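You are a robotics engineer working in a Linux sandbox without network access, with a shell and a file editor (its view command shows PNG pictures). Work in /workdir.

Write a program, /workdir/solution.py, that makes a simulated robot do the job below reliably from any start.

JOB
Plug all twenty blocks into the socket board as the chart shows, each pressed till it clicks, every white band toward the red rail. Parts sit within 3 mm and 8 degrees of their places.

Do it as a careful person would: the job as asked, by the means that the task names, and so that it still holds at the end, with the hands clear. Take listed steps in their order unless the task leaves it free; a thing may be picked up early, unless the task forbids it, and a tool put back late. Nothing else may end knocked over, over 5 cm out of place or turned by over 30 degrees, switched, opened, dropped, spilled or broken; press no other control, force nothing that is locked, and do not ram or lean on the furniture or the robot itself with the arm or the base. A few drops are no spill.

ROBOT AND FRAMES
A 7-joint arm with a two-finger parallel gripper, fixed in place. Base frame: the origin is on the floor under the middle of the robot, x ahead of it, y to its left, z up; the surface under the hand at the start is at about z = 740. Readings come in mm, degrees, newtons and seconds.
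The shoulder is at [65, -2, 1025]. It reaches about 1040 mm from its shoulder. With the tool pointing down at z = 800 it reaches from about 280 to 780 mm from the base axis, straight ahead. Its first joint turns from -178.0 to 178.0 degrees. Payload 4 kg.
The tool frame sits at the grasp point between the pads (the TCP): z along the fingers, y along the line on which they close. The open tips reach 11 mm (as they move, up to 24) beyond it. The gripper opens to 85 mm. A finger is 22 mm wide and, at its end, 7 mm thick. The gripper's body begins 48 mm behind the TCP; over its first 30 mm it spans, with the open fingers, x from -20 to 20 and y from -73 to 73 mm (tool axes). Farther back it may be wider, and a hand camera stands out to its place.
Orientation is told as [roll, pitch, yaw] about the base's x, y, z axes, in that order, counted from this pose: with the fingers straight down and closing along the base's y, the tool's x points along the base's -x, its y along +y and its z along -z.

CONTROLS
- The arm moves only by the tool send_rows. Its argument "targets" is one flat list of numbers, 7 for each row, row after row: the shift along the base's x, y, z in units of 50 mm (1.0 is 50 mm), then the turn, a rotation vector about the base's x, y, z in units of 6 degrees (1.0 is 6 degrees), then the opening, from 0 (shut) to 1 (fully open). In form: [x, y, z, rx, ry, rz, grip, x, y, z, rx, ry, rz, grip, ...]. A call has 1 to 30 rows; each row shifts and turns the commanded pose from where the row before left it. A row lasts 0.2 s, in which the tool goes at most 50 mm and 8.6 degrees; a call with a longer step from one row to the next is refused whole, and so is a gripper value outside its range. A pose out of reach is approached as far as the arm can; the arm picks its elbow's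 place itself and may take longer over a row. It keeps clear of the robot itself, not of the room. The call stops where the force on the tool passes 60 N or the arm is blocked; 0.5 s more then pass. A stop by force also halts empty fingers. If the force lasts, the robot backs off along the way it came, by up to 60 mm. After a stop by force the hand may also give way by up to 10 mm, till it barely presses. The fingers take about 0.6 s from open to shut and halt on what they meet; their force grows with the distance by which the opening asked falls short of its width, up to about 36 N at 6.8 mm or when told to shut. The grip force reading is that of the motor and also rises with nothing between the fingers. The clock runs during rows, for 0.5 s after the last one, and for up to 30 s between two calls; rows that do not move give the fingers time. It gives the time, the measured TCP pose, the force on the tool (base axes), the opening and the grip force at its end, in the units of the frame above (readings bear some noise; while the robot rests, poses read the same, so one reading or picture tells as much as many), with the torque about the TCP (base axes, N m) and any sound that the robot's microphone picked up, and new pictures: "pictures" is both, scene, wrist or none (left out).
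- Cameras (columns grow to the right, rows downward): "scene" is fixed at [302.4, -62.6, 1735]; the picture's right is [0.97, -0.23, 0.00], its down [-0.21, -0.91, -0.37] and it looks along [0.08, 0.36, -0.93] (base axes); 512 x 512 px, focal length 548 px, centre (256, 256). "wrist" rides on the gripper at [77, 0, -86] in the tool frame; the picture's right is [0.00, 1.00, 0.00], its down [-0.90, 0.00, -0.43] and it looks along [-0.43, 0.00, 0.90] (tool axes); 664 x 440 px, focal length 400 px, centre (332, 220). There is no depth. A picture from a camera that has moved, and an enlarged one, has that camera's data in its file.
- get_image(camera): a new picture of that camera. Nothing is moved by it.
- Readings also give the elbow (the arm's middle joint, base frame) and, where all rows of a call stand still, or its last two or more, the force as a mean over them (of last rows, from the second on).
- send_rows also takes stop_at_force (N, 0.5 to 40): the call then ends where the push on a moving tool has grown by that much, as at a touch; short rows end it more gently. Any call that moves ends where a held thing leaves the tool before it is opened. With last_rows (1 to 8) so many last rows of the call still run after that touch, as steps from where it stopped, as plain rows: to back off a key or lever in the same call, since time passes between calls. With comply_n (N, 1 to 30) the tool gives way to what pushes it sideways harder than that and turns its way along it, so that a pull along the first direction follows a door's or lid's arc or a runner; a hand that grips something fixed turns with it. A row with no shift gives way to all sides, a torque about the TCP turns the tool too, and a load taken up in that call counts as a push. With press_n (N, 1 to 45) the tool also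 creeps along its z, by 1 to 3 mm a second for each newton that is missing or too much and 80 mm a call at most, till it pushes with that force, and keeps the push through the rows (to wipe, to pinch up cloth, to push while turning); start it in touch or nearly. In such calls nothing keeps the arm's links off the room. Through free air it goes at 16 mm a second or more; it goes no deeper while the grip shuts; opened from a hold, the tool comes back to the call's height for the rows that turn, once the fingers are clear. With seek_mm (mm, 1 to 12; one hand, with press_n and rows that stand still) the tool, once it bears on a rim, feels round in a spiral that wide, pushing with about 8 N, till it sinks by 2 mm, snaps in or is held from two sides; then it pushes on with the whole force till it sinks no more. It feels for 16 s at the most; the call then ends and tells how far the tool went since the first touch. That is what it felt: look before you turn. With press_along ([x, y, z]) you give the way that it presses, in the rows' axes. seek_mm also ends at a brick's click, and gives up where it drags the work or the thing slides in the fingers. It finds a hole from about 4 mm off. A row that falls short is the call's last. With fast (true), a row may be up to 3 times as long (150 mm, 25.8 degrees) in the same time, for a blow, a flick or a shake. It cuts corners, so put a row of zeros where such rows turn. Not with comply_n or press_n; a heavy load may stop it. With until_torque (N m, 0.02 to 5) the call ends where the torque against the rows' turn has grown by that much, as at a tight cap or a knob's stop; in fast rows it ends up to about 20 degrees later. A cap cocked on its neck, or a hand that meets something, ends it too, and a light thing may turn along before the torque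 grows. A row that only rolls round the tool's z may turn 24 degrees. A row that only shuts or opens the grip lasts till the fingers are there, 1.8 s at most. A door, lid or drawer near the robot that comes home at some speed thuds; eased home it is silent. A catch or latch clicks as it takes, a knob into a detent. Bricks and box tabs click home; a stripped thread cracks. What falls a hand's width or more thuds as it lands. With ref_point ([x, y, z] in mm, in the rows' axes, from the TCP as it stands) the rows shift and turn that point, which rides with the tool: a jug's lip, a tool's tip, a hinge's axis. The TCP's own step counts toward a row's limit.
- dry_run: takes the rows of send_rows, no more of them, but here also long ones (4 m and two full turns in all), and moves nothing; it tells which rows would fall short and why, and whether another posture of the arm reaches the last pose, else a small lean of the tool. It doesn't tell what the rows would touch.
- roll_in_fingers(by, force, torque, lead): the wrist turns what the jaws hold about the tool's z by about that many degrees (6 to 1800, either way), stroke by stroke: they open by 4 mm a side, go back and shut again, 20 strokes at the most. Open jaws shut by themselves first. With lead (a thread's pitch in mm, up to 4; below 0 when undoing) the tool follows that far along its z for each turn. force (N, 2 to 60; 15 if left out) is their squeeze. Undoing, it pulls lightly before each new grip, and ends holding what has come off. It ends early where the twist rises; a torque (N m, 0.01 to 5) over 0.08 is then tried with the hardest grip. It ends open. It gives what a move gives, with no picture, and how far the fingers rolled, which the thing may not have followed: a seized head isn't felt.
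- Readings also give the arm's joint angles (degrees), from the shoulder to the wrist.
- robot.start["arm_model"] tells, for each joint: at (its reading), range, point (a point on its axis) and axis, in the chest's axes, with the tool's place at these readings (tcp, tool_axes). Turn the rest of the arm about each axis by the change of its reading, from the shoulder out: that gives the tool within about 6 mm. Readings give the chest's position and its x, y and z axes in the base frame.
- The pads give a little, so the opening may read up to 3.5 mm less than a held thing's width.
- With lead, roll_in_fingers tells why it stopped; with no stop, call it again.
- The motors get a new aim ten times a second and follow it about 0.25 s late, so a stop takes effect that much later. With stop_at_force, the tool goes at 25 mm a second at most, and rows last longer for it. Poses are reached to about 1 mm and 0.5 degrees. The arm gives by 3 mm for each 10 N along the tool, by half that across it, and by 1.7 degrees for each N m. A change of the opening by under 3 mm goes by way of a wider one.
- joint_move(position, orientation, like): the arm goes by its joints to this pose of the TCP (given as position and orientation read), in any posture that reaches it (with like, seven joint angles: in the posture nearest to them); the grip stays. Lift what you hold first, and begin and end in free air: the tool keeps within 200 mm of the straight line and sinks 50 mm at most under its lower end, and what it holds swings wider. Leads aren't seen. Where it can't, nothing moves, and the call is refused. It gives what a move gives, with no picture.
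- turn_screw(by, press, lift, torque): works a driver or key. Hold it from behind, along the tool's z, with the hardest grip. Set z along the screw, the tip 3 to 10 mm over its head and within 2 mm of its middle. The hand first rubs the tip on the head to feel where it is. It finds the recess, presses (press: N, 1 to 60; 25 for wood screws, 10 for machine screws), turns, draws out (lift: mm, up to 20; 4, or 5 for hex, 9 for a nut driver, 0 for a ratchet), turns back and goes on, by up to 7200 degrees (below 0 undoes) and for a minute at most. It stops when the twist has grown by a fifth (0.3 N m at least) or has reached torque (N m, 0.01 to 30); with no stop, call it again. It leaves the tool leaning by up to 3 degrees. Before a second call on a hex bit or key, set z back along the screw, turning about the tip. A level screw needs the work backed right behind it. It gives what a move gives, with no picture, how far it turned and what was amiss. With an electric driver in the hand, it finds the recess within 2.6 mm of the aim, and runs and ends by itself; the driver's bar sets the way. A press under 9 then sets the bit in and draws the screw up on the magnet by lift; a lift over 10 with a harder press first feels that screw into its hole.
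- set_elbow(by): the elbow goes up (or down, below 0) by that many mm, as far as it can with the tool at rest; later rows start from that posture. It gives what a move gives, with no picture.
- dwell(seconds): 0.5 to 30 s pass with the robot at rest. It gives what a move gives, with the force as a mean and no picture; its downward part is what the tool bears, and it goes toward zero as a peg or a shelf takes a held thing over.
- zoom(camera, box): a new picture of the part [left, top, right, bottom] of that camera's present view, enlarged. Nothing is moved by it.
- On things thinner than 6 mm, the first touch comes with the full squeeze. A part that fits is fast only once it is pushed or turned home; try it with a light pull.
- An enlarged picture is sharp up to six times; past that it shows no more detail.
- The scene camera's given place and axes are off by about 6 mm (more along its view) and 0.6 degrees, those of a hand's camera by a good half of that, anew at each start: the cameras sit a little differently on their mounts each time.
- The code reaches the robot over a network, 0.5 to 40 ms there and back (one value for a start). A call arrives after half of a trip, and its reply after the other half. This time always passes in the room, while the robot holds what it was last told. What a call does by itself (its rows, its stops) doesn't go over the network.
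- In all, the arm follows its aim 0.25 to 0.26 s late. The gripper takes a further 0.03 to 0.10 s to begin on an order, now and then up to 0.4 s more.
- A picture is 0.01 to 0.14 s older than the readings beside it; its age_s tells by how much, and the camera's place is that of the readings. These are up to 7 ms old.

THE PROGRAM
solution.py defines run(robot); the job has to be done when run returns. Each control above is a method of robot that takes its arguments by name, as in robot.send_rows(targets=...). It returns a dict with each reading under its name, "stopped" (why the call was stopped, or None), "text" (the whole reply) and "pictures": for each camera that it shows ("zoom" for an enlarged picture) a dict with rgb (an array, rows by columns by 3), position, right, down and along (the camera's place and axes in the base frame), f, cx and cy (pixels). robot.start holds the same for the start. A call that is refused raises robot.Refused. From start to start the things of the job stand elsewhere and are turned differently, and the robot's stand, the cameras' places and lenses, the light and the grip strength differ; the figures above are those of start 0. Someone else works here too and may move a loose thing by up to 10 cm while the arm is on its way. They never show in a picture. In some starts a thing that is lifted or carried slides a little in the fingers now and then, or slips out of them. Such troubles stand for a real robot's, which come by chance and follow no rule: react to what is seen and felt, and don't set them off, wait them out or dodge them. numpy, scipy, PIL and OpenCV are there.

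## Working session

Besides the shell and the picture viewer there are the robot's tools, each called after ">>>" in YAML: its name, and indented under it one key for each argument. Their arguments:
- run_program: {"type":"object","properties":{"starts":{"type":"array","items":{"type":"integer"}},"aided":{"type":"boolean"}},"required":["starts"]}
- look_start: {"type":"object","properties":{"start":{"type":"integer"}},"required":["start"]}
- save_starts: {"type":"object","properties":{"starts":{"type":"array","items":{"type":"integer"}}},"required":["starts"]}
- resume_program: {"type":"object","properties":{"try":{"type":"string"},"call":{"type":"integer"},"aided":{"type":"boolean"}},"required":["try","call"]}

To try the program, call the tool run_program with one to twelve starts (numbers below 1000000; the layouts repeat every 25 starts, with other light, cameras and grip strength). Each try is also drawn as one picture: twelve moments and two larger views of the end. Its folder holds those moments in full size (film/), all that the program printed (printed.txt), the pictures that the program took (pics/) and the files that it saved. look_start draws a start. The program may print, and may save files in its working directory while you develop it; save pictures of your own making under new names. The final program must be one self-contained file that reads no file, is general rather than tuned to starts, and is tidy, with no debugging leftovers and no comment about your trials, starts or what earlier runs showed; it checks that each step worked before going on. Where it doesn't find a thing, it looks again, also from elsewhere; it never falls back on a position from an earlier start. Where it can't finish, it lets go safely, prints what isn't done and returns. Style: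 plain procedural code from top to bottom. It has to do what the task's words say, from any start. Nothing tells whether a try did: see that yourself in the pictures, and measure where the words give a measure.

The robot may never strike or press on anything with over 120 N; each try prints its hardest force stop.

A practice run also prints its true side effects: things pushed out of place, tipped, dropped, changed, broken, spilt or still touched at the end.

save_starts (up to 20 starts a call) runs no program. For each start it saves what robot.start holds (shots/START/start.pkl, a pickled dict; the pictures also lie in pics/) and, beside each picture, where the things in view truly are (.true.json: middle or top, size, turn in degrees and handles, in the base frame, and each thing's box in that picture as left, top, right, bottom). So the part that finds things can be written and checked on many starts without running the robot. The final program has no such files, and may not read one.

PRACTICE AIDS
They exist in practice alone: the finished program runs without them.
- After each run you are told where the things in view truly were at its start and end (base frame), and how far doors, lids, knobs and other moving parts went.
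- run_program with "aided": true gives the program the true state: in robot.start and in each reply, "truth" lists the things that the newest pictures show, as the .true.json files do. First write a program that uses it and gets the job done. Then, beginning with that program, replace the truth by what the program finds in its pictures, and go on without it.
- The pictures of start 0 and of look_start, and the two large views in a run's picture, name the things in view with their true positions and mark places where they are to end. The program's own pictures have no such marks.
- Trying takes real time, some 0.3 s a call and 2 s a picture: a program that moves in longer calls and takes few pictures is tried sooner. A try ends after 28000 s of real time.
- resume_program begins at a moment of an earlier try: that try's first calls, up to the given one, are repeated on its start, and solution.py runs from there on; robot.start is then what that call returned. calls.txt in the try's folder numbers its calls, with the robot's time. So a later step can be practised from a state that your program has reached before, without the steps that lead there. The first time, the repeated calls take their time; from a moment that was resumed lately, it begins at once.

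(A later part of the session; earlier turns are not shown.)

```bash
cd /workdir; cat src/p1_base.py
```

```text
"""Plug twenty blocks into the socket board as the chart shows.

Lengths are in mm and angles in degrees.  A pose is a 4 x 4 matrix.  Once the
board is found, all poses are in the bench frame: its origin is on the table
under the board's middle, y points at the red rail and z points up.  A block's
own frame is in the middle of its body: y points at the band, the pins along -z.
"""
import functools
import itertools

import cv2
import numpy as np
from scipy.ndimage import gaussian_filter, maximum_filter
from scipy.optimize import least_squares, linear_sum_assignment
from scipy.spatial.transform import Rotation

cv2.setNumThreads(1)

TOOL_DOWN = np.diag([-1.0, 1.0, -1.0])
CAMERA_PLACE = np.array([77.0, 0.0, -86.2])
CAMERA_PITCH = 25.5
FULLY_OPEN = 85.0
TRAVEL_HEIGHT = 68.0
UP = np.array([0.0, 0.0, 1.0])


# ---------------------------------------------------------------- geometry

def turn(vectors):
    """Rotation matrices for rotation vectors."""
    return Rotation.from_rotvec(np.array(vectors, float), degrees=True).as_matrix()


def turn_about(axis, angles):
    """Rotation matrices about the x (0), y (1) or z (2) axis."""
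    return turn(np.multiply.outer(angles, np.eye(3)[axis]))


def turn_between(first, second):
    """The rotation vector that turns the first pose's axes into the second's."""
    change = second[..., :3, :3] @ np.swapaxes(first[..., :3, :3], -1, -2)
    return Rotation.from_matrix(change).as_rotvec(degrees=True)


def length(vectors):
    return np.sqrt(np.sum(np.square(vectors), axis=-1))


def unit(vectors):
    return vectors / np.maximum(length(vectors), 1e-9)[..., None]


def pose(axes=np.eye(3), origin=(0, 0, 0)):
    shape = np.broadcast_shapes(np.shape(axes)[:-2], np.shape(origin)[:-1])
    result = np.zeros(shape + (4, 4))
    result[..., :3, :3], result[..., :3, 3], result[..., 3, 3] = axes, origin, 1
    return result


def inverse(poses):
    return np.linalg.inv(poses)


def shifted(poses, by):
    return pose(poses[..., :3, :3], poses[..., :3, 3] + by)


def raised(poses, by):
    return shifted(poses, np.multiply.outer(by, UP))


def placed(poses, points):
    """Points (n, 3) of a body, as they lie at each of its poses."""
    return points @ np.swapaxes(poses[..., :3, :3], -1, -2) + poses[..., None, :3, 3]


def grid(*values):
    """All combinations of the values, one per row."""
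    return np.stack(np.meshgrid(*values, indexing="ij"), -1).reshape(-1, len(values))


def line_between(first, second, count):
    part = np.linspace(0, 1, count + 1)[:, None]
    axes = turn(part * turn_between(first, second)) @ first[:3, :3]
    return pose(axes, (1 - part) * first[:3, 3] + part * second[:3, 3])


def boxes(limits, frame=np.eye(4), margin=0.0):
    """Boxes (poses, half sizes) from rows of x0, x1, y0, y1, z0, z1 in a frame."""
    limits = np.array(limits, float).reshape(-1, 3, 2)
    return frame @ pose(origin=limits.mean(2)), np.ptp(limits, axis=2) / 2 + margin


def joined(*groups):
    return tuple(np.concatenate(part) for part in zip(*groups))


def point_gaps(points, solids):
    """Distance of each point (..., 3) from each box; below zero inside."""
    frames, halves = solids
    axes = frames[:, :3, :3]
    local = points @ axes.transpose(1, 0, 2).reshape(3, -1)
    local = local.reshape(points.shape[:-1] + (-1, 3)) - np.einsum("ki,kij->kj", frames[:, :3, 3], axes)
    beyond = np.abs(local) - halves
    return length(np.maximum(beyond, 0)) + np.minimum(beyond.max(-1), 0)


def box_gaps(first, first_half, second, second_half):
    """The widest gap along a separating axis, for pairs of boxes."""
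    axes = np.swapaxes(first[:, :3, :3], 1, 2)
    mix = axes @ second[:, :3, :3]
    offset = np.einsum("nij,nj->ni", axes, second[:, :3, 3] - first[:, :3, 3])
    size = np.abs(mix)
    own = np.abs(offset) - first_half - np.einsum("nij,nj->ni", size, second_half)
    other = np.abs(np.einsum("ni,nij->nj", offset, mix)) - second_half - np.einsum("ni,nij->nj", first_half, size)
    a, b = [1, 2, 0], [2, 0, 1]
    crossed = (np.abs(offset[:, b, None] * mix[:, a] - offset[:, a, None] * mix[:, b])
               - first_half[:, a, None] * size[:, b] - first_half[:, b, None] * size[:, a]
               - second_half[:, None, a] * size[:, :, b] - second_half[:, None, b] * size[:, :, a])
    sines = np.sqrt(np.maximum(1 - mix ** 2, 0))
    crossed = np.where(sines > 0.05, crossed / np.maximum(sines, 0.05), -np.inf)
    return np.maximum(np.maximum(own, other).max(1), crossed.max((1, 2)))


def clearance(poses, body, solids, enough=12.0):
    """The least gap between a body of boxes, at each pose, and the solids."""
    poses = poses.reshape(-1, 4, 4)
    gaps = np.full(len(poses), enough)
    for frame, half in zip(*body) if len(poses) and len(solids[0]) else []:
        frames = poses @ frame
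        near, solid = np.nonzero(point_gaps(frames[:, :3, 3], solids) < length(half) + enough)
        if len(near):
            halves = np.broadcast_to(half, (len(near), 3))
            np.minimum.at(gaps, near, box_gaps(frames[near], halves, solids[0][solid], solids[1][solid]))
    return gaps


# ---------------------------------------------------------------- the arm

def tip_reach(opening):
    """How far the finger tips reach beyond the TCP at an opening."""
    return np.sqrt(57.5 ** 2 - (opening / 2 - 5.5) ** 2) - 33.1


def hand_boxes(opening, closing_to=None):
    """Fingers, gripper, camera and wrist in the tool frame, with the room the fingers sweep."""
    narrow = opening if closing_to is None else closing_to
    tip, inner, outer = tip_reach(narrow), narrow / 2, opening / 2
    finger = [(11, inner, outer + 7.5, tip - 38, tip), (8, inner + 7, outer + 13.5, tip - 40, tip - 6.5),
              (15, inner, outer + 32, tip - 58, tip - 39), (19, 5, min(outer + 43, 75), tip - 74, tip - 55)]
    limits = [(-x, x, *sorted((side * y0, side * y1)), z0, z1) for x, y0, y1, z0, z1 in finger for side in (1, -1)]
    knuckle = 65 + 0.23 * outer
    limits += [(-20, 20, -knuckle, knuckle, -78 - 0.45 * outer, -48), (-20, 20, -44, 44, -270, -75),
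               (-40, 40, -22, 22, -270, -98), (-33, 33, -34, 34, -270, -98), (-56, -30, -18, 18, -122, -81),
               (40, 100, -24, 24, -125, -78), (35, 82, -48, 48, -166, -138), (-55, 55, -55, 55, -365, -270)]
    return boxes(limits)


def arm_measures(start):
    model = start["arm_model"]
    points, axes = np.array(model["point"]), np.array(model["axis"])
    spans = np.diff([points[1], points[3], points[5], model["tcp"]], axis=0)
    upper, fore, hand = np.abs(np.sum(spans * axes[[2, 4, 6]], axis=1))
    return {"shoulder": np.array(start["chest position"]) + (*points[0, :2], points[1, 2]),
            "upper": upper, "fore": fore, "hand": hand, "range": np.array(model["range"])}


def forearm_axes(joints):
    return (turn_about(2, joints[:, 0]) @ turn_about(1, joints[:, 1])
            @ turn_about(2, -joints[:, 2]) @ turn_about(1, joints[:, 3]))


def tool_at(job, joints):
    """Tool poses for rows of joint angles."""
    arm = job["arm"]
    upper = turn_about(2, joints[:, 0]) @ turn_about(1, joints[:, 1])
    fore = forearm_axes(joints)
    axes = fore @ turn_about(2, -joints[:, 4]) @ turn_about(1, joints[:, 5]) @ turn_about(2, 180 - joints[:, 6])
    origin = arm["shoulder"] + upper[:, :, 2] * arm["upper"] + fore[:, :, 2] * arm["fore"] + axes[:, :, 2] * arm["hand"]
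    return inverse(job["bench"]) @ pose(axes, origin)


def postures(job, tools, swing=0.0):
    """Both elbow-up joint solutions (2, n, 7) for tool poses, and their room to the joints' ends."""
    arm = job["arm"]
    tools = job["bench"] @ tools.reshape(-1, 4, 4)
    wrist = tools[:, :3, 3] - arm["hand"] * tools[:, :3, 2] - arm["shoulder"]
    span = np.sum(wrist ** 2, 1) - arm["upper"] ** 2 - arm["fore"] ** 2
    bend = np.arccos(np.clip(span / (2 * arm["upper"] * arm["fore"]), -1, 1))
    out, up = arm["fore"] * np.sin(bend), arm["upper"] + arm["fore"] * np.cos(bend)
    radius = length(wrist[:, :2])
    aside = np.arcsin(np.clip(-out * np.sin(np.radians(swing)) / radius, -1, 1))
    heading = np.arctan2(wrist[:, 1], wrist[:, 0]) - aside
    lean = np.arctan2(radius * np.cos(aside), wrist[:, 2]) - np.arctan2(out * np.cos(np.radians(swing)), up)
    first = np.degrees(np.stack([heading, lean, np.full(len(bend), np.radians(swing)), bend], 1))
    rest = np.swapaxes(forearm_axes(first), 1, 2) @ tools[:, :3, :3]
    last = np.degrees(np.stack([-np.arctan2(rest[:, 1, 2], rest[:, 0, 2]), np.arccos(np.clip(rest[:, 2, 2], -1, 1)),
                                np.pi - np.arctan2(rest[:, 2, 1], -rest[:, 2, 0])], 1))
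    joints = np.stack([np.hstack([first, last]), np.hstack([first, last * (1, -1, 1) + (180, 0, 180)])])
    joints = (joints + 180) % 360 - 180
    room = np.minimum(joints - arm["range"][:, 0] - (0, 0, 0, 8, 0, 0, 0), arm["range"][:, 1] - joints).min(2)
    return joints, np.where((radius > 150) & (length(tools[:, :2, 3]) > 230), room, -90)


def joint_room(job, tools):
    """How far each tool pose is from the arm's limits; below zero it is out of reach."""
    joints, room = postures(job, tools)
    return np.where(np.abs(joints[..., 4]) < 125, room, np.minimum(room, 4)).max(0)


def best_posture(job, tool, near):
    """The joint angles for a tool pose that suit the arm and are close to the given ones."""
    best, least = None, np.inf
    for swing in (0.0, 25.0, -25.0):
        for joints, room in zip(*postures(job, tool, swing)):
            cost = (0.25 * np.abs(joints[0] - near).max() + 2 * abs(swing) + 8 * max(14 - room[0], 0)
                    + max(abs(joints[0, 4]) - 90, 0))
            if room[0] > 1 and cost < least:
                best, least = joints[0], cost
    return best


# ---------------------------------------------------------------- readings and pictures

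MOUNT = pose(turn_about(2, 90) @ turn_about(0, -CAMERA_PITCH), CAMERA_PLACE)


def take_reading(job, reply):
    """Keep what a reply tells about the hand, and return its picture as a view."""
    to_bench = inverse(job["bench"])
    if "position" in reply:
        axes = Rotation.from_euler("xyz", reply["orientation"], degrees=True).as_matrix() @ TOOL_DOWN
        job["read"] = pose(axes, reply["position"])
        job["joints"] = np.array(reply["joint angles"])
        job["force"] = to_bench[:3, :3] @ reply["wrist_force"]
        job["width"], job["stopped"] = reply["grip_width"], reply["stopped"]
        job["heard"] += " ".join(line for line in reply["text"].splitlines() if line.startswith("heard"))
        job["tool"] = to_bench @ shifted(job["read"], job["read_error"])
    picture = reply["pictures"].get("wrist") or reply["pictures"].get("zoom")
    if picture is None:
        return None
    view = new_view(picture)
    tool = view["given"] @ inverse(MOUNT)
    job["read_error"] += 0.3 * (tool[:3, 3] - job["read"][:3, 3] - job["read_error"])
    job["tool"] = to_bench @ tool
    return aligned(job, view)


def new_view(picture):
    axes = Rotation.from_matrix(np.array([picture["right"], picture["down"], picture["along"]]).T).as_matrix()
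    given = pose(axes, picture["position"])
    return {"rgb": picture["rgb"], "given": given, "camera": given, "f": picture["f"],
            "centre": np.array([picture["cx"], picture["cy"]]) - 0.5}


def aligned(job, view):
    """Put a wrist view into the bench frame, corrected for how the camera sits on its mount."""
    view["camera"] = inverse(job["bench"]) @ view["given"] @ job["mount_error"]
    view["tool"], view["opening"] = job["tool"], job["width"]
    view["clear"] = clear_of_fingers(view)
    return view


def clear_of_fingers(view):
    """A mask of the part of a wrist view that the hand doesn't hide."""
    mask = np.zeros(view["rgb"].shape[:2], np.uint8)
    mask[3:-3, 3:-3] = 255
    camera = dict(view, camera=inverse(view["tool"]) @ view["camera"])
    frames, halves = hand_boxes(view["opening"])
    for frame, half in zip(frames[:8], halves[:8]):
        corners = project(camera, placed(frame, grid(*[(-1, 1)] * 3) * (half + 0.5)))
        cv2.fillConvexPoly(mask, cv2.convexHull(np.round(corners).astype(np.int32)), 0)
    return mask


def project(view, points):
    local = (points - view["camera"][:3, 3]) @ view["camera"][:3, :3]
    return local[..., :2] * (view["f"] / np.maximum(local[..., 2:], 1.0)) + view["centre"]


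def rays(view, pixels):
    local = np.concatenate([(pixels - view["centre"]) / view["f"], np.ones(pixels.shape[:-1] + (1,))], -1)
    return unit(local @ view["camera"][:3, :3].T)


def sample(image, pixels):
    """The image at pixel places (..., 2); zero outside of it."""
    flat = pixels.reshape(-1, 2).astype(np.float32)
    padded = np.resize(flat, (len(flat) // 1024 + 1, 1024, 2)) if len(flat) > 30000 else flat[None]
    values = cv2.remap(image, padded, None, cv2.INTER_LINEAR).reshape((-1,) + image.shape[2:])
    return values[:len(flat)].reshape(pixels.shape[:-1] + image.shape[2:])


def top_view(view, image, xs, ys, height, frame=np.eye(4)):
    """The image redrawn on a plane of a frame: rows along y, columns along x."""
    points = placed(frame, grid(ys, xs, [height])[:, [1, 0, 2]])
    return sample(image, project(view, points).reshape(len(ys), len(xs), 2))


# ---------------------------------------------------------------- moving

TABLE = boxes([(-2000, 2000, -2000, 2000, -50, 0)])


def send(job, rows, **options):
    """Send rows of (shift, turn) in the bench frame at the present opening."""
    rows = np.array(rows, float).reshape(-1, 2, 3) @ job["bench"][:3, :3].T / [[50.0], [6.0]]
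    rows = np.c_[rows.reshape(-1, 6), np.full(len(rows), job["opening"] / FULLY_OPEN)]
    return take_reading(job, job["robot"].send_rows(targets=rows.ravel().tolist(), **options))


def rows_to(job, goal, step=45.0):
    shift, spin = goal[:3, 3] - job["tool"][:3, 3], turn_between(job["tool"], goal)
    count = int(np.clip(np.ceil(max(length(shift) / step, length(spin) / 8)), 1, 28))
    return [np.r_[shift, spin] / count] * count


def go_straight(job, goal, step=45.0, picture=False, **options):
    """Move along a straight line; with picture, come to rest and return a view."""
    rows = rows_to(job, goal, step)
    if picture:
        return send(job, rows + [np.zeros(6)], pictures="wrist", **options)
    return send(job, rows, **options)


def set_opening(job, opening):
    job["opening"] = float(np.clip(opening, 0, FULLY_OPEN))
    send(job, [np.zeros(6)])


def look(job):
    return take_reading(job, job["robot"].get_image(camera="wrist"))


def miss(job, goal):
    """How far the tool is from a pose, a degree counting as a millimetre."""
    return max(length(goal[:3, 3] - job["tool"][:3, 3]), length(turn_between(job["tool"], goal)))


def plan_leg(job, start, joints, goal):
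    """A leg as (poses on the way, joint angles at its end, whether it is straight), or None."""
    end = best_posture(job, goal, joints)
    if end is None:
        return None
    angle = length(turn_between(start, goal))
    count = int(max(length(goal[:3, 3] - start[:3, 3]) / 15, angle / 5)) + 1
    if angle < 65 and np.abs(end - joints)[[4, 6]].max() < 75 and abs(end[2] - joints[2]) < 30:
        poses = line_between(start, goal, count)
        if joint_room(job, poses).min() > 0:
            return poses, end, True
    part = np.linspace(0, 1, max(count, int(np.abs(end - joints).max() / 5)) + 1)[:, None]
    return tool_at(job, (1 - part) * joints + part * end), end, False


def hand_and_load(job):
    return joined(hand_boxes(max(job["width"], job["opening"])), *job["load"])


def side_steps(end):
    """No stop, or one above or behind the end of a route, the nearest first."""
    return [[]] + [[shifted(end, up * UP - back * end[:3, 2])]
                   for up, back in ((55, 0), (0, 90), (60, 90), (150, 0), (0, 190))]


def plan_route(job, goal):
    """Routes to a pose that keep the hand and its load above the blocks and off the tall things.

    A leg is (pose, joint angles, how): "straight", "gently" where it passes close by something, or "joints".
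    """
    body, tall = hand_and_load(job), joined(boxes([]), *job["tall"].values())
    ends = np.array([job["tool"], goal])
    lowest = min(clearance(ends, body, TABLE, 100.0).min() - 3, TRAVEL_HEIGHT - 5)
    closest = min(clearance(ends, body, tall).min() - 1.5, 8)
    exits, entries = side_steps(ends[0]), side_steps(goal)
    choices = sorted(itertools.product(range(6), range(2), range(6)), key=lambda choice: np.dot(choice, (1, 4, 1)))
    known = {}
    for out, home, back in choices:
        legs, here, joints = [], ends[0], job["joints"]
        for stop in exits[out] + [job["home"]] * home + entries[back] + [goal]:
            key = here.tobytes() + stop.tobytes()
            if key not in known:
                known[key], leg = None, plan_leg(job, here, joints, stop)
                if leg and clearance(leg[0], body, TABLE, 100.0).min() >= lowest:
                    gap = clearance(leg[0], body, tall, 15.0).min()
                    if gap >= (closest if leg[2] else 12):
                        known[key] = (stop, leg[1], "joints" if not leg[2] else "straight" if gap >= 12 else "gently")
            if known[key] is None:
                break
            legs.append(known[key])
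            here, joints = known[key][:2]
        else:
            yield legs


def go_by_joints(job, joints):
    """Go to a posture by the joints, in parts where one of them has far to turn."""
    start = job["joints"]
    count = int(np.abs(joints - start).max() / 130) + 1
    for posture in np.linspace(start, joints, count + 1)[1:]:
        target = job["bench"] @ tool_at(job, posture[None])[0]
        angles = Rotation.from_matrix(target[:3, :3] @ TOOL_DOWN).as_euler("xyz", degrees=True)
        try:
            take_reading(job, job["robot"].joint_move(position=target[:3, 3].tolist(), orientation=angles.tolist(),
                                                      like=posture.tolist()))
        except job["robot"].Refused:
            return
        if load_lost(job):
            return


def load_lost(job):
    return bool(job["load"]) and job["width"] < 12


def travel(job, goal):
    """Go to a pose in free air; tell whether the tool got there."""
    if best_posture(job, goal, job["joints"]) is None:
        return False
    for attempt in range(3):
        legs = next(itertools.islice(plan_route(job, goal), attempt, None), None)
        for stop, joints, how in legs or []:
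            if how == "straight":
                go_straight(job, stop)
            if how == "gently":
                go_straight(job, stop, 6.0, stop_at_force=6)
            elif miss(job, stop) > 6 and not load_lost(job):
                go_by_joints(job, joints)
            if miss(job, stop) > 6 or load_lost(job):
                break
        if legs is None or load_lost(job) or miss(job, goal) <= 6:
            break
    return miss(job, goal) <= 6 and not load_lost(job)
```

```bash
cd /workdir; cat src/dev.py; cat rep.py
```

```text
import pickle, time, sys, traceback
np.set_printoptions(suppress=True,linewidth=200,precision=1)
_F=open('log.txt','w'); _T0=time.time(); _S={'t':0,'n':0,'pic':0}
def _p(*a): print(*a,file=_F,flush=True)
def _pack(v):
    d={k:v[k] for k in ('given','camera','f','centre','tool','opening')}; d['png']=cv2.imencode('.png',v['rgb'])[1]; return d
def _pp(P): return 'None' if P is None else f"{P[:3,3]} t{np.degrees(np.arccos(np.clip(P[2,2],-1,1))):.0f} y{np.degrees(np.arctan2(-P[0,1],P[1,1])):.0f}"
def _df(A,B): return np.r_[B[:3,3]-A[:3,3],turn_between(A,B)]
def _wrap(name):
    def deco(f):
        orig=globals()[name]; globals()[name]=lambda *a,**k:f(orig,*a,**k)
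    return deco
def _state(job,name):
    pickle.dump({k:([{a:b for a,b in x.items() if a!='views'} for x in v] if k in('loose','plugged') else v) for k,v in job.items() if k not in ('robot','paints','grounds')},open(name,'wb'))
@_wrap('take_reading')
def _(o,job,reply):
    _S['n']+=1; _S['t']=reply.get('t',_S['t']); v=o(job,reply)
    if reply.get('pictures'): _S['pic']+=1
    h=[l for l in reply.get('text','').splitlines() if l.startswith('heard')]
    if h or reply.get('stopped'): _p('      !',_S['n'],h,(reply.get('stopped') or '')[:70],job['force'],job['width'])
    if v is not None: v['no']=_S['pic']
    return v
@_wrap('go_by_joints')
def _(o,job,q):
    o(job,q); goal=tool_at(job,q[None])[0]
    if miss(job,goal)>4: _p('      joints',q.round(),job['joints'],round(miss(job,goal),1))
@_wrap('travel')
def _(o,job,goal):
    n=_S['n']; r=o(job,goal)
    if not r and best_posture(job,goal,job['joints']) is not None: _p('    travel FAILED',_pp(goal),'calls',_S['n']-n,round(miss(job,goal),1),job['joints'])
    return r
@_wrap('feel_to')
def _(o,job,goal,step=5.0,force=5.0):
    d=length(goal[:3,3]-job['tool'][:3,3]); r=o(job,goal,step,force); _p(f'      feel {d:.1f} ->',_df(goal,job['tool']),job['force'],r); return r
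@_wrap('set_opening')
def _(o,job,w):
    o(job,w)
    if w<85: _p('      open',round(float(w),1),job['width'],job['force'])
@_wrap('fit_edges')
def _(o,*a):
    r=o(*a); _S['share']=r[1]; _S.setdefault('shares',[]).append(round(float(r[1]),2)); return r
@_wrap('match_scores')
def _(o,*a):
    r=o(*a); _S['ms']=r; return r
@_wrap('refit')
def _(o,job,block,views,spreads):
    r=o(job,block,views,spreads)
    if len(views)==1 or r is None or 'cell' in block: _p('    refit',block['kind'],len(views),[v['no'] for v in views],'None' if r is None else _df(block['pose'],r),f"s{_S['share']:.2f} p{_S['ms'][0,0]:.2f} e{_S['ms'][1,0]:.2f}")
    if len(views)==1: pickle.dump((_pack(views[0]),block['kind'],block['pose'],r),open(f"hover{views[0]['no']:03d}.pkl",'wb'))
    return r
@_wrap('seen_grip')
def _(o,job,block,view,grip,trust):
    _S['shares']=[]; r=o(job,block,view,grip,trust); T=view['tool']
    _p('    seen',view['no'],'None' if r is None else _df(T@inverse(grip),T@inverse(r)),_S['shares'],trust)
    pickle.dump((_pack(view),block['kind'],T@inverse(grip),None if r is None else T@inverse(r)),open(f"held{view['no']:03d}.pkl",'wb')); return r
@_wrap('find_blocks')
def _(o,job,views,missing,known,c0,c1):
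    t=time.process_time(); r=o(job,views,missing,known,c0,c1)
    _p('  find',len(views),'views',c0,c1,len(missing),'missing',round(time.process_time()-t),'s')
    for b in r: _p('     ',b['kind'],_pp(b['pose']),f"S{b['score']:.2f} s{b['share']:.2f} p{b['paint']:.2f}")
    left=list(missing); [left.remove(b['kind']) for b in r]
    if left: _p('      NOT FOUND',left)
    _S['f']=_S.get('f',0)+1
    pickle.dump({'survey':[_pack(v) for v in views],'close':[],'bench':job['bench'],'missing':missing,'corners':(c0,c1),'known':[(b['kind'],b['pose']) for b in known],'found':[(b['kind'],b['pose']) for b in r]},open(f"find{_S['f']:02d}.pkl",'wb'))
    return r
@_wrap('learn_grounds')
def _(o,job,views):
    o(job,views); pickle.dump({k:v for k,v in job.items() if k!='robot'},open('job.pkl','wb'))
    _p('bench',_pp(job['bench']),'robot',inverse(job['bench'])[:2,3],'views',len(views),'racks',[_pp(r) for r in job['racks']],list(job['tall']),'wanted',job['wanted']==_W,_S['n'],_S['t'],round(time.time()-_T0))
_W=['toggle','resistor','diode','red lamp','push button','link','power resistor','green lamp','toggle','dimmer','resistor','yellow lamp','push button','diode','link','buzzer','light sensor','power resistor','capacitor','bulb']
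@_wrap('move_block')
def _(o,job,b):
    p=b['plan']; _S['m']=_S.get('m',0)+1; _state(job,f"state{_S['m']:02d}.pkl")
    _p(f"MOVE {_S['m']} {b['kind']} {_pp(b['pose'])} c{p['pick']:.1f}/{p['cost']:.1f} w{p['width']:.0f}/{p['opening']:.0f} tw{length(turn_between(p['tool'],b['pose']@p['grip'])):.0f} {slant(p['tool']):.0f}>{slant(p['goal']@p['grip']):.0f} cell {p['cell']} call {_S['n']} t {_S['t']} real {time.time()-_T0:.0f} cpu {time.process_time():.0f}")
    o(job,b)
@_wrap('take')
def _(o,job,b):
    r=o(job,b)
    if r is None: _p('  TAKE FAILED')
    return r
@_wrap('set_down')
def _(o,job,b,grip,place):
    r=o(job,b,grip,place); _p('  set_down',place['cell'],_pp(place['goal']),r[1] if r[1]=='done' else r[1].upper(),_df(place['goal']@r[0],job['tool']),job['force']); return r
@_wrap('push_in')
def _(o,job,goal,seek):
    a=_df(goal,job['tool']); r=o(job,goal,seek); _p('    push','SEEK' if seek else '',a,'left',round(r,1),job['force'],job['heard']); return r
@_wrap('deliver')
def _(o,job,b,grip):
    r=o(job,b,grip)
    if not r: _p('  DELIVER FAILED',job['width'],_pp(job['tool']))
    return r
@_wrap('lay_down')
def _(o,*a): _p('  LAY DOWN'); return o(*a)
@_wrap('check_board')
def _(o,job):
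    _p('CHECK',len(job['plugged']),'loose',[(b['kind'],_pp(b['pose'])) for b in job['loose']]); _state(job,'statez.pkl'); o(job); _p('CHECKED',len(job['plugged']),'call',_S['n'],'t',_S['t'],'real',round(time.time()-_T0),'cpu',round(time.process_time()))
@_wrap('run')
def _(o,robot):
    try: o(robot)
    except Exception: _p('EXCEPTION',traceback.format_exc()); raise
import sys,glob,re
for f in sorted(glob.glob(f'runs/{sys.argv[1]}_*/log.txt')):
    L=open(f).read().splitlines(); print('==',f.split('/')[1], open(f.replace('log.txt','printed.txt')).read().strip()[:200])
    mv=''; out=[]
    for i,l in enumerate(L):
        if l.startswith('MOVE'): mv=l; shown=False; continue
        if l.startswith('bench') and 'wanted True' in l and "'solar kit'" in l and l.count(' t0 y')==3: continue
        if re.search(r'FAILED|SEEK|BLOCKED|REFUSED|LAY|EXCEPTION|NOT FOUND|CHECKED|None s|seen \d+ None|^bench|heard: (?!snap)|60 N|blocked',l) or (l.startswith('CHECK ') and not l.endswith('20 loose []')):
            if mv and not shown and not l.startswith('CHECK'): out.append(re.sub(r' +',' ',mv.split(' call')[0])); shown=True
            out.append('    '+re.sub(r' +',' ',l.strip())[:150])
    print('\n'.join(out), '| moves',sum(l.startswith('MOVE') for l in L))
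```

```bash
cd /workdir; cat src/p6_plan.py src/p7_look.py
```

```text
# ---------------------------------------------------------------- choosing a grip

STEEPEST = 66.0


@functools.cache
def square_grips():
    """Grips on two opposite faces of a block: the tool's pose in the block's frame, the width, the hold's cost."""
    tools, widths, costs = [], [], []
    for axis, asides in ((0, (0, -5, 5, -10, 10, -15, 15)), (1, (0, -3, 3, -6, 6)), (2, (-24, 24, -21, 21, -18, 18))):
        width, closing = 2 * BODY[axis], np.eye(3)[axis]
        face = grid(*[[0] if other == axis else np.arange(0.5 - half, half) for other, half in enumerate(BODY)])
        for side, angle in grid((1, -1), np.arange(0, 360, 7.5)):
            along = turn_about(axis, angle) @ np.eye(3)[2 if axis < 2 else 0]
            axes = np.array([np.cross(side * closing, along), side * closing, along]).T
            spots = face @ axes
            for aside, depth in grid(asides, (12, 9, 7, 5, 3.5, 2, 0.5, -1, -2.5)):
                touched = spots[(np.abs(spots[:, 0] - aside) < 11) & (spots[:, 2] < depth)]
                if len(touched) >= 45:
                    tools.append(pose(axes, axes @ (aside, 0, depth - tip_reach(width))))
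                    widths.append(width)
                    costs.append(220 / len(touched) + (length(touched.mean(0)) / 9) ** 2 + (0, 0.5, 3)[axis])
    return np.array(tools), np.array(widths), np.array(costs)


@functools.cache
def clear_grips(kind):
    """Which of the square grips keep off a kind's pins and part."""
    grips, widths, _ = square_grips()
    frames, halves = block_boxes(kind)
    clear = np.zeros(len(grips), bool)
    for width in np.unique(widths):
        clear[widths == width] = clearance(grips[widths == width], hand_boxes(width), (frames[1:], halves[1:]), 1.0) > 0.8
    return clear


def grip_options(block, askew):
    """Ways to take a block, as columns of a table.  Fingers that come in askew turn the block as they shut."""
    grips, widths, costs = (column[clear_grips(block["kind"])] for column in square_grips())
    tools, spans = block["pose"] @ grips, widths
    if askew:
        random = np.random.default_rng(0)
        rows = random.choice(np.nonzero((costs < 3) & (slant(tools) < 95))[0], 40000)
        grips, widths, costs = grips[rows], widths[rows], costs[rows]
        angles = np.sqrt(random.random(len(rows))) * np.where(widths < 20, 48, 15)
        twists = unit(np.cross(grips[:, :3, 1], random.normal(size=(len(rows), 3)))) * angles[:, None]
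        tools = pose(turn(twists)) @ grips
        spans = 4 * np.ceil(np.abs(tools[:, :3, 1]) @ BODY / 2)
        tools, costs = block["pose"] @ tools, costs + 3 + angles / np.where(widths < 20, 7, 3)
    closing = tools[:, :3, 1]
    ways = unit(UP - closing * closing[:, 2:])
    if askew:
        ways[::2] = -tools[::2, :3, 2]
    table = {"grip": grips, "width": widths, "tool": tools, "span": spans, "way": ways,
             "cost": costs + 0.6 * (slant(tools) / 45) ** 2}
    return rows_of(table, (slant(tools) < STEEPEST) & (np.abs(closing[:, 2]) < 0.75))


def rows_of(table, rows):
    return {name: column[rows] for name, column in table.items()}


def slant(tools):
    return np.degrees(np.arccos(np.clip(-tools[..., 2, 2], -1, 1)))


def squeeze_cost(gaps, least):
    """A cost that grows as a clearance shrinks, and is infinite below the least one."""
    return np.where(gaps < least, np.inf, 3 / np.maximum(gaps - least + 0.8, 0.1) ** 1.3)


def reach_cost(job, tools, ways):
    room = np.minimum(joint_room(job, tools), joint_room(job, shifted(tools, 60 * ways)))
    return np.where(room < 2, np.inf, 0.15 * np.maximum(14 - room, 0))


def repeat_cost(job, tools):
    """A cost for tool poses like those at which something has failed."""
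    costs = np.zeros(len(tools))
    for tried in job["tried"]:
        rows = length(tools[:, :3, 3] - tried[:3, 3]) < 25
        if rows.any():
            costs[rows] += 4 * np.exp(-(length(turn_between(tried, tools[rows])) / 20) ** 2)
    return costs


def near(solids, place, radius):
    close = point_gaps(np.asarray(place)[None], solids)[0] < radius
    return solids[0][close], solids[1][close]


def other_blocks(job, but, margin=0.0):
    return joined(boxes([]), *[block_boxes(block["kind"], block["pose"], margin)
                               for block in job["loose"] + job["plugged"] if block is not but])


def obstacles(job, place, but):
    """All that stands on the table round a place, but for one block."""
    return joined(near(joined(job["supports"], other_blocks(job, but)), place, 190), *job["tall"].values())


def path_gaps(tools, ways, body, solids):
    """The least clearance of a body that leaves each tool pose along a way."""
    gaps = clearance(tools, body, solids)
    for far in (10, 25, 42, 60):
        free = np.nonzero(gaps > 0)[0]
        gaps[free] = np.minimum(gaps[free], clearance(shifted(tools[free], far * ways[free]), body, solids))
    return gaps


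def pick_costs(job, block, options):
    """The cost of taking a block in ways of one width and span, and the opening to come with."""
    tools, ways, width, span = options["tool"], options["way"], options["width"][0], options["span"][0]
    place = block["pose"][:3, 3]
    solids, clutter = obstacles(job, place, block), near(job["clutter"], place, 130)
    costs, openings = np.full(len(tools), np.inf), np.zeros(len(tools))
    floor = clearance(tools, hand_boxes(span, width), TABLE)
    rows = np.nonzero(floor > 1.2)[0]
    for gap, extra in ((2.5, 2.0), (4.0, 0.7), (6.5, 0.0)):
        hand = hand_boxes(span + 2 * gap, width)
        gaps = path_gaps(tools[rows], ways[rows], hand, solids)
        cost = extra + squeeze_cost(gaps, 0.5) + 0.5 * squeeze_cost(floor[rows], 1.2)
        cost += np.clip(2 - clearance(tools[rows], hand, clutter), 0, 6)
        better = cost < costs[rows]
        costs[rows[better]], openings[rows[better]] = cost[better], span + 2 * gap
        rows = rows[gaps > 0.5]
    return options["cost"] + costs + repeat_cost(job, tools), openings


def put_costs(job, block, tools, width):
    """The cost of setting a block down with the tool at each pose, and the opening to let go with."""
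    costs, openings = np.full(len(tools), np.inf), np.zeros(len(tools))
    solids = joined(obstacles(job, tools[0, :3, 3], block), TABLE)
    base = reach_cost(job, tools, UP) + repeat_cost(job, tools) + (slant(tools) / 45) ** 2
    rows = np.nonzero(np.isfinite(base))[0]
    for gap, extra in ((2.0, 0.5), (3.5, 0.0)):
        gaps = path_gaps(tools[rows], np.tile(UP, (len(rows), 1)), hand_boxes(width + 2 * gap, width), solids)
        cost = base[rows] + extra + squeeze_cost(gaps, 0.5)
        better = cost < costs[rows]
        costs[rows[better]], openings[rows[better]] = cost[better], width + 2 * gap
        rows = rows[gaps > 0.5]
    return costs, openings


def cell_pose(cell, flip=0):
    return pose(turn_about(2, flip), CELLS[cell] + BODY[2] * UP)


def upright(block):
    return block[2, 2] > 0.95


def destinations(job, block):
    """Where a block may go next, as (cost, cell or None, pose): its cell, else a rack, upright or on its side."""
    kind, taken = block["kind"], [other["cell"] for other in job["plugged"]]
    places = [(3 * job["refused"].count(cell), cell, cell_pose(cell, flip))
              for cell in range(len(CELLS)) if job["wanted"][cell] == kind and cell not in taken
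              for flip in ((0,) if KINDS[kind][4] else (0, 180))]
    again = 2 * job["parked"].count(kind)
    for rack, along in itertools.product(job["racks"], (0, -60, 60, -120, 120)):
        places += [(4.5 + again, None, rack @ pose(turn_about(2, flip), (slot, along, RACK_TOP + BODY[2])))
                   for slot in RACK_SLOTS for flip in (0, 180)]
        places += [(11 + again, None, rack @ pose(turn_about(2, yaw) @ turn_about(1, roll), (0, along, RACK_TOP + BODY[0])))
                   for yaw in (0, 180) for roll in (90, -90)]
    others = joined(*job["tall"].values(), other_blocks(job, block))
    gaps = clearance(np.array([place[2] for place in places]), block_boxes(kind), others, 40.0)
    return sorted([(cost + (cell is None) * (40 - gap) / 12, cell, goal)
                   for (cost, cell, goal), gap in zip(places, gaps) if gap > (3 if cell is not None else 12)],
                  key=lambda place: place[0])


def best_put(job, block, places, grips, width, costs, limit=np.inf):
    """Of grips with costs so far, the one and the place that cost least in all, if below a limit."""
    best = None
    for extra, cell, goal in places:
        slants = slant(goal @ grips)
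        least = costs + extra + (slants / 45) ** 2 + 0.3
        rows = np.nonzero((slants < STEEPEST) & (least < limit))[0]
        rows = rows[np.argsort(least[rows])[:200]]
        if len(rows):
            totals, openings = put_costs(job, block, goal @ grips[rows], width)
            totals += costs[rows] + extra
            if totals.min() < limit:
                limit, row = totals.min(), rows[totals.argmin()]
                best = {"cost": limit, "row": row, "width": width, "cell": cell, "goal": goal,
                        "release": openings[totals.argmin()]}
    return best


def plan_move(job, block):
    """The cheapest way to take a block and set it down at one of its destinations."""
    lifted = raised(block["pose"], np.array([5.0, 12.0, 22.0]))
    buried = clearance(lifted, block_boxes(block["kind"]), other_blocks(job, block, -1.0)).min() < 0
    places, best = destinations(job, block), {"cost": np.inf, "pick": np.inf}
    for askew in (False, True):
        if askew and best["pick"] < 8:
            break
        table = grip_options(block, askew)
        table["cost"] += 5 * buried + reach_cost(job, table["tool"], table["way"])
        slants = slant(table["grip"])
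        least = table["cost"] + np.where(slants < STEEPEST, (slants / 45) ** 2, 11) + 0.5
        for batch in np.split(np.argsort(least), [300, 2500]):
            sizes = np.c_[table["width"][batch], table["span"][batch]]
            for size in np.unique(sizes, axis=0):
                options = rows_of(table, batch[(sizes == size).all(1) & (least[batch] < best["cost"])])
                if len(options["cost"]):
                    picks, openings = pick_costs(job, block, options)
                    put = best_put(job, block, places, options["grip"], size[0], picks, best["cost"])
                    if put:
                        best = rows_of(dict(options, pick=picks, opening=openings), put["row"]) | put
    return best


def next_block(job):
    """The block to move next, with its plan: toppled ones first, while the board leaves room for a leaning hand."""
    stale = [block for block in job["loose"] if "plan" in block]
    while job["loose"]:
        for block in job["loose"]:
            if "plan" not in block:
                block["plan"] = plan_move(job, block)
        block = min(job["loose"], key=lambda block: block["plan"]["pick"] + 0.3 * block["plan"]["cost"]
                    + 7 * upright(block["pose"]))
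        possible = np.isfinite(block["plan"]["cost"])
        redo = [other for other in stale if other is block or not possible][:1]
        if not redo:
            return block if possible else None
        del redo[0]["plan"]
        stale = [other for other in stale if other is not redo[0]]
    return None


def forget(job, block):
    """Take a block off the list of loose ones; its neighbours may now be easier to take."""
    job["loose"] = [other for other in job["loose"] if other is not block]
    for other in job["loose"]:
        if "plan" in other and other["plan"]["pick"] > 3 and length(other["pose"][:3, 3] - block["pose"][:3, 3]) < 120:
            del other["plan"]


# ---------------------------------------------------------------- looking round

BENCH_CORNERS = np.array([(-380.0, -250.0, 9.0), (480.0, 330.0, 39.0)])


def chart_views(job, height):
    views = [picture_from(job, [camera_over(job, x, y, height + more, (90 - bearing_of(job, (x, y))) * square, pitch)
                                for square in (1, 0.5) for y, more, pitch in ((30, 0, 65), (70, 30, 58), (100, 60, 50))])
             for x in (100, 0, -100)]
    return [view for view in views if view is not None]


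def survey(job, height):
    """Views of the whole bench."""
    set_opening(job, FULLY_OPEN)
    across = (-270, -110, 50, 210, 360)
    rows = ((-170, across, 25), (-70, across[::-1], -5), (-20, across, 25), (130, across[::-1], 25),
            (240, (-300, -190, 230, 340), 25))
    views = [picture_from(job, [camera_over(job, x, y + aside, height + 40 * (y > 200), 0, pitch + more)
                                for aside in (0, -40, 40, -80, -120) for more in (0, -12, 12, -25)])
             for y, xs, pitch in rows for x in xs]
    return [view for view in views if view is not None]


def aimed_at(job, place, distance, side, pitch, yaw):
    """The tool pose from which the camera sees a place above the fingers, from the left (-1), middle or right (1)."""
    tool = camera_over(job, *place[:2], 0, yaw, pitch) @ pose(turn_about(0, 10 * side))
    camera = tool @ MOUNT
    return shifted(tool, place - distance * camera[:3, :3] @ unit(np.array([-0.3 * side, -0.2, 1])) - camera[:3, 3])


def views_round(job, place, distance):
    """Views of a place from four sides, as far as the arm gets there."""
    set_opening(job, FULLY_OPEN)
    solids, views = joined(boxes([(-2000, 2000, -2000, 2000, -50, TRAVEL_HEIGHT - 15)]), *job["tall"].values()), []
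    for side, pitch in ((-1, 14), (0, 34), (1, 14), (0, -4)):
        tools = np.array([aimed_at(job, place, distance + far, side * part, pitch + more, 0)
                          for part in (1, 0.4) for more in (0, 12, -12, 24) for far in (0, 50, 110)])
        tools = tools[(clearance(tools, hand_boxes(FULLY_OPEN), solids, 20.0) > 14) & (joint_room(job, tools) > 4)]
        views.append(picture_from(job, tools[:9:3]))
    return [view for view in views if view is not None]


def missing_kinds(job):
    kinds = list(job["wanted"])
    for block in job["loose"] + job["plugged"]:
        kinds.remove(block["kind"])
    return kinds


def refit(job, block, views, spreads):
    """The pose at which the views show a block close to where it was, or None if they don't."""
    kind, before = block["kind"], block["pose"]
    solids = near(joined(job["supports"], other_blocks(job, block)), before[:3, 3], 100)
    patches = [patch_round(job, view, kind, before[:3, 3]) for view in views]
    moves = grid(np.arange(-8, 9), np.arange(-8, 9), [0], [0], [0], (-8, -4, 0, 4, 8))
    guesses = nudged(before, moves @ leeway(before, np.eye(4), np.ones(6)))
    guess = guesses[(match_scores(patches, kind, guesses, 1.0).sum(0) - 0.02 * length(moves)).argmax()]
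    found, share = fit_edges(views, guess, part_box(kind), solids, (1.6, 1.2, 0.8), leeway(guess, np.eye(4), spreads))
    paint, edges = match_scores(patches, kind, found[None], 1.0)[:, 0]
    same = length(found[:3, 3] - before[:3, 3]) < 5 and length(turn_between(before, found)) < 10
    return found if same and share > 0.38 and paint > -0.05 and share + paint + edges > 1.0 else None


def take_stock(job, views, corners):
    """Bring the list of loose blocks between two corners up to date."""
    for block in job["loose"]:
        place = block["pose"][:3, 3]
        showing = views_of(job, views, place)
        if len(showing) >= 2 and (corners[0, :2] < place[:2]).all() and (place[:2] < corners[1, :2]).all():
            found = refit(job, block, showing, (3, 3, 3, 10, 10, 10))
            if found is None:
                forget(job, block)
            else:
                block["pose"] = levelled(found)
    if missing_kinds(job):
        job["loose"] += find_blocks(job, views, missing_kinds(job), job["loose"] + job["plugged"], *corners)


def corners_round(place, reach):
    return np.c_[place[:2] + [[-reach], [reach]], (9, 59)]


def look_again(job, place, reach):
    """Look for blocks within some reach of a place."""
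    take_stock(job, views_round(job, np.r_[place[:2], 20.0], 190 + reach), corners_round(place, reach))


def search_bench(job, views):
    """Find the blocks in the views, and take a closer look at those that have toppled or show poorly."""
    known = list(job["loose"])
    take_stock(job, views, BENCH_CORNERS)
    for block in [block for block in job["loose"] if not any(block is other for other in known)]:
        if block["score"] < 1.5 or not upright(block["pose"]):
            place = block["pose"][:3, 3]
            forget(job, block)
            take_stock(job, views_round(job, place, 200) + views_of(job, views, place), corners_round(place, 25))


def learn_bench(job):
    """Find the board, the chart, the racks and the blocks; tell what could not be found, if anything."""
    board_views = find_board(job)
    if board_views is None:
        return "the board"
    job["tall"] = {"back of the bench": boxes([(-260, 310, 170, 260, 0, 60), (-260, 310, 200, 330, 0, 160),
                                               (-260, 310, 260, 500, 0, 280), (295, 900, 80, 260, 0, 140),
                                               (370, 900, 260, 500, 0, 300)])}
    views = board_views
    for height in (330, 380):
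        charts = chart_views(job, height + 90)
        views = views + survey(job, height)
        calibrate(job, views + charts, 3)
        balance_colours(job, board_views + charts)
        chart, score = find_chart(job, charts) if charts else (None, 0.0)
        job["wanted"] = read_chart(job, charts, chart) if score > 0.6 else None
        if job["wanted"]:
            racks = [rack for rack, score in (find_rack(views, side) for side in (-1, 1)) if score > 0.4]
            panel, score = find_solar_panel(job, views)
            furnish(job, chart, racks, panel if score > 0.5 else None)
            learn_grounds(job, views)
            search_bench(job, views + charts)
            return None
    return "the chart"


def check_board(job):
    """Look at the board, and count as loose again any block that doesn't sit in its cell the right way round."""
    views = views_round(job, np.array([0.0, 0.0, BOARD_TOP]), 290)
    for block in job["plugged"]:
        kind, goal = block["kind"], block["pose"]
        showing = views_of(job, views, goal[:3, 3])
        if len(showing) < 2:
            continue
        found = refit(job, block, showing, (2, 2, 3, 5, 5, 5))
        patches = [patch_round(job, view, kind, goal[:3, 3]) for view in showing]
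        right, wrong = match_scores(patches, kind, goal @ TWINS[[0, 4]], 1.0)[0]
        if found is None or length(found[:3, 3] - goal[:3, 3]) > 2.5 or KINDS[kind][4] and wrong > right + 0.05:
            job["plugged"] = [other for other in job["plugged"] if other is not block]
    take_stock(job, views, corners_round(np.zeros(2), 130))
```

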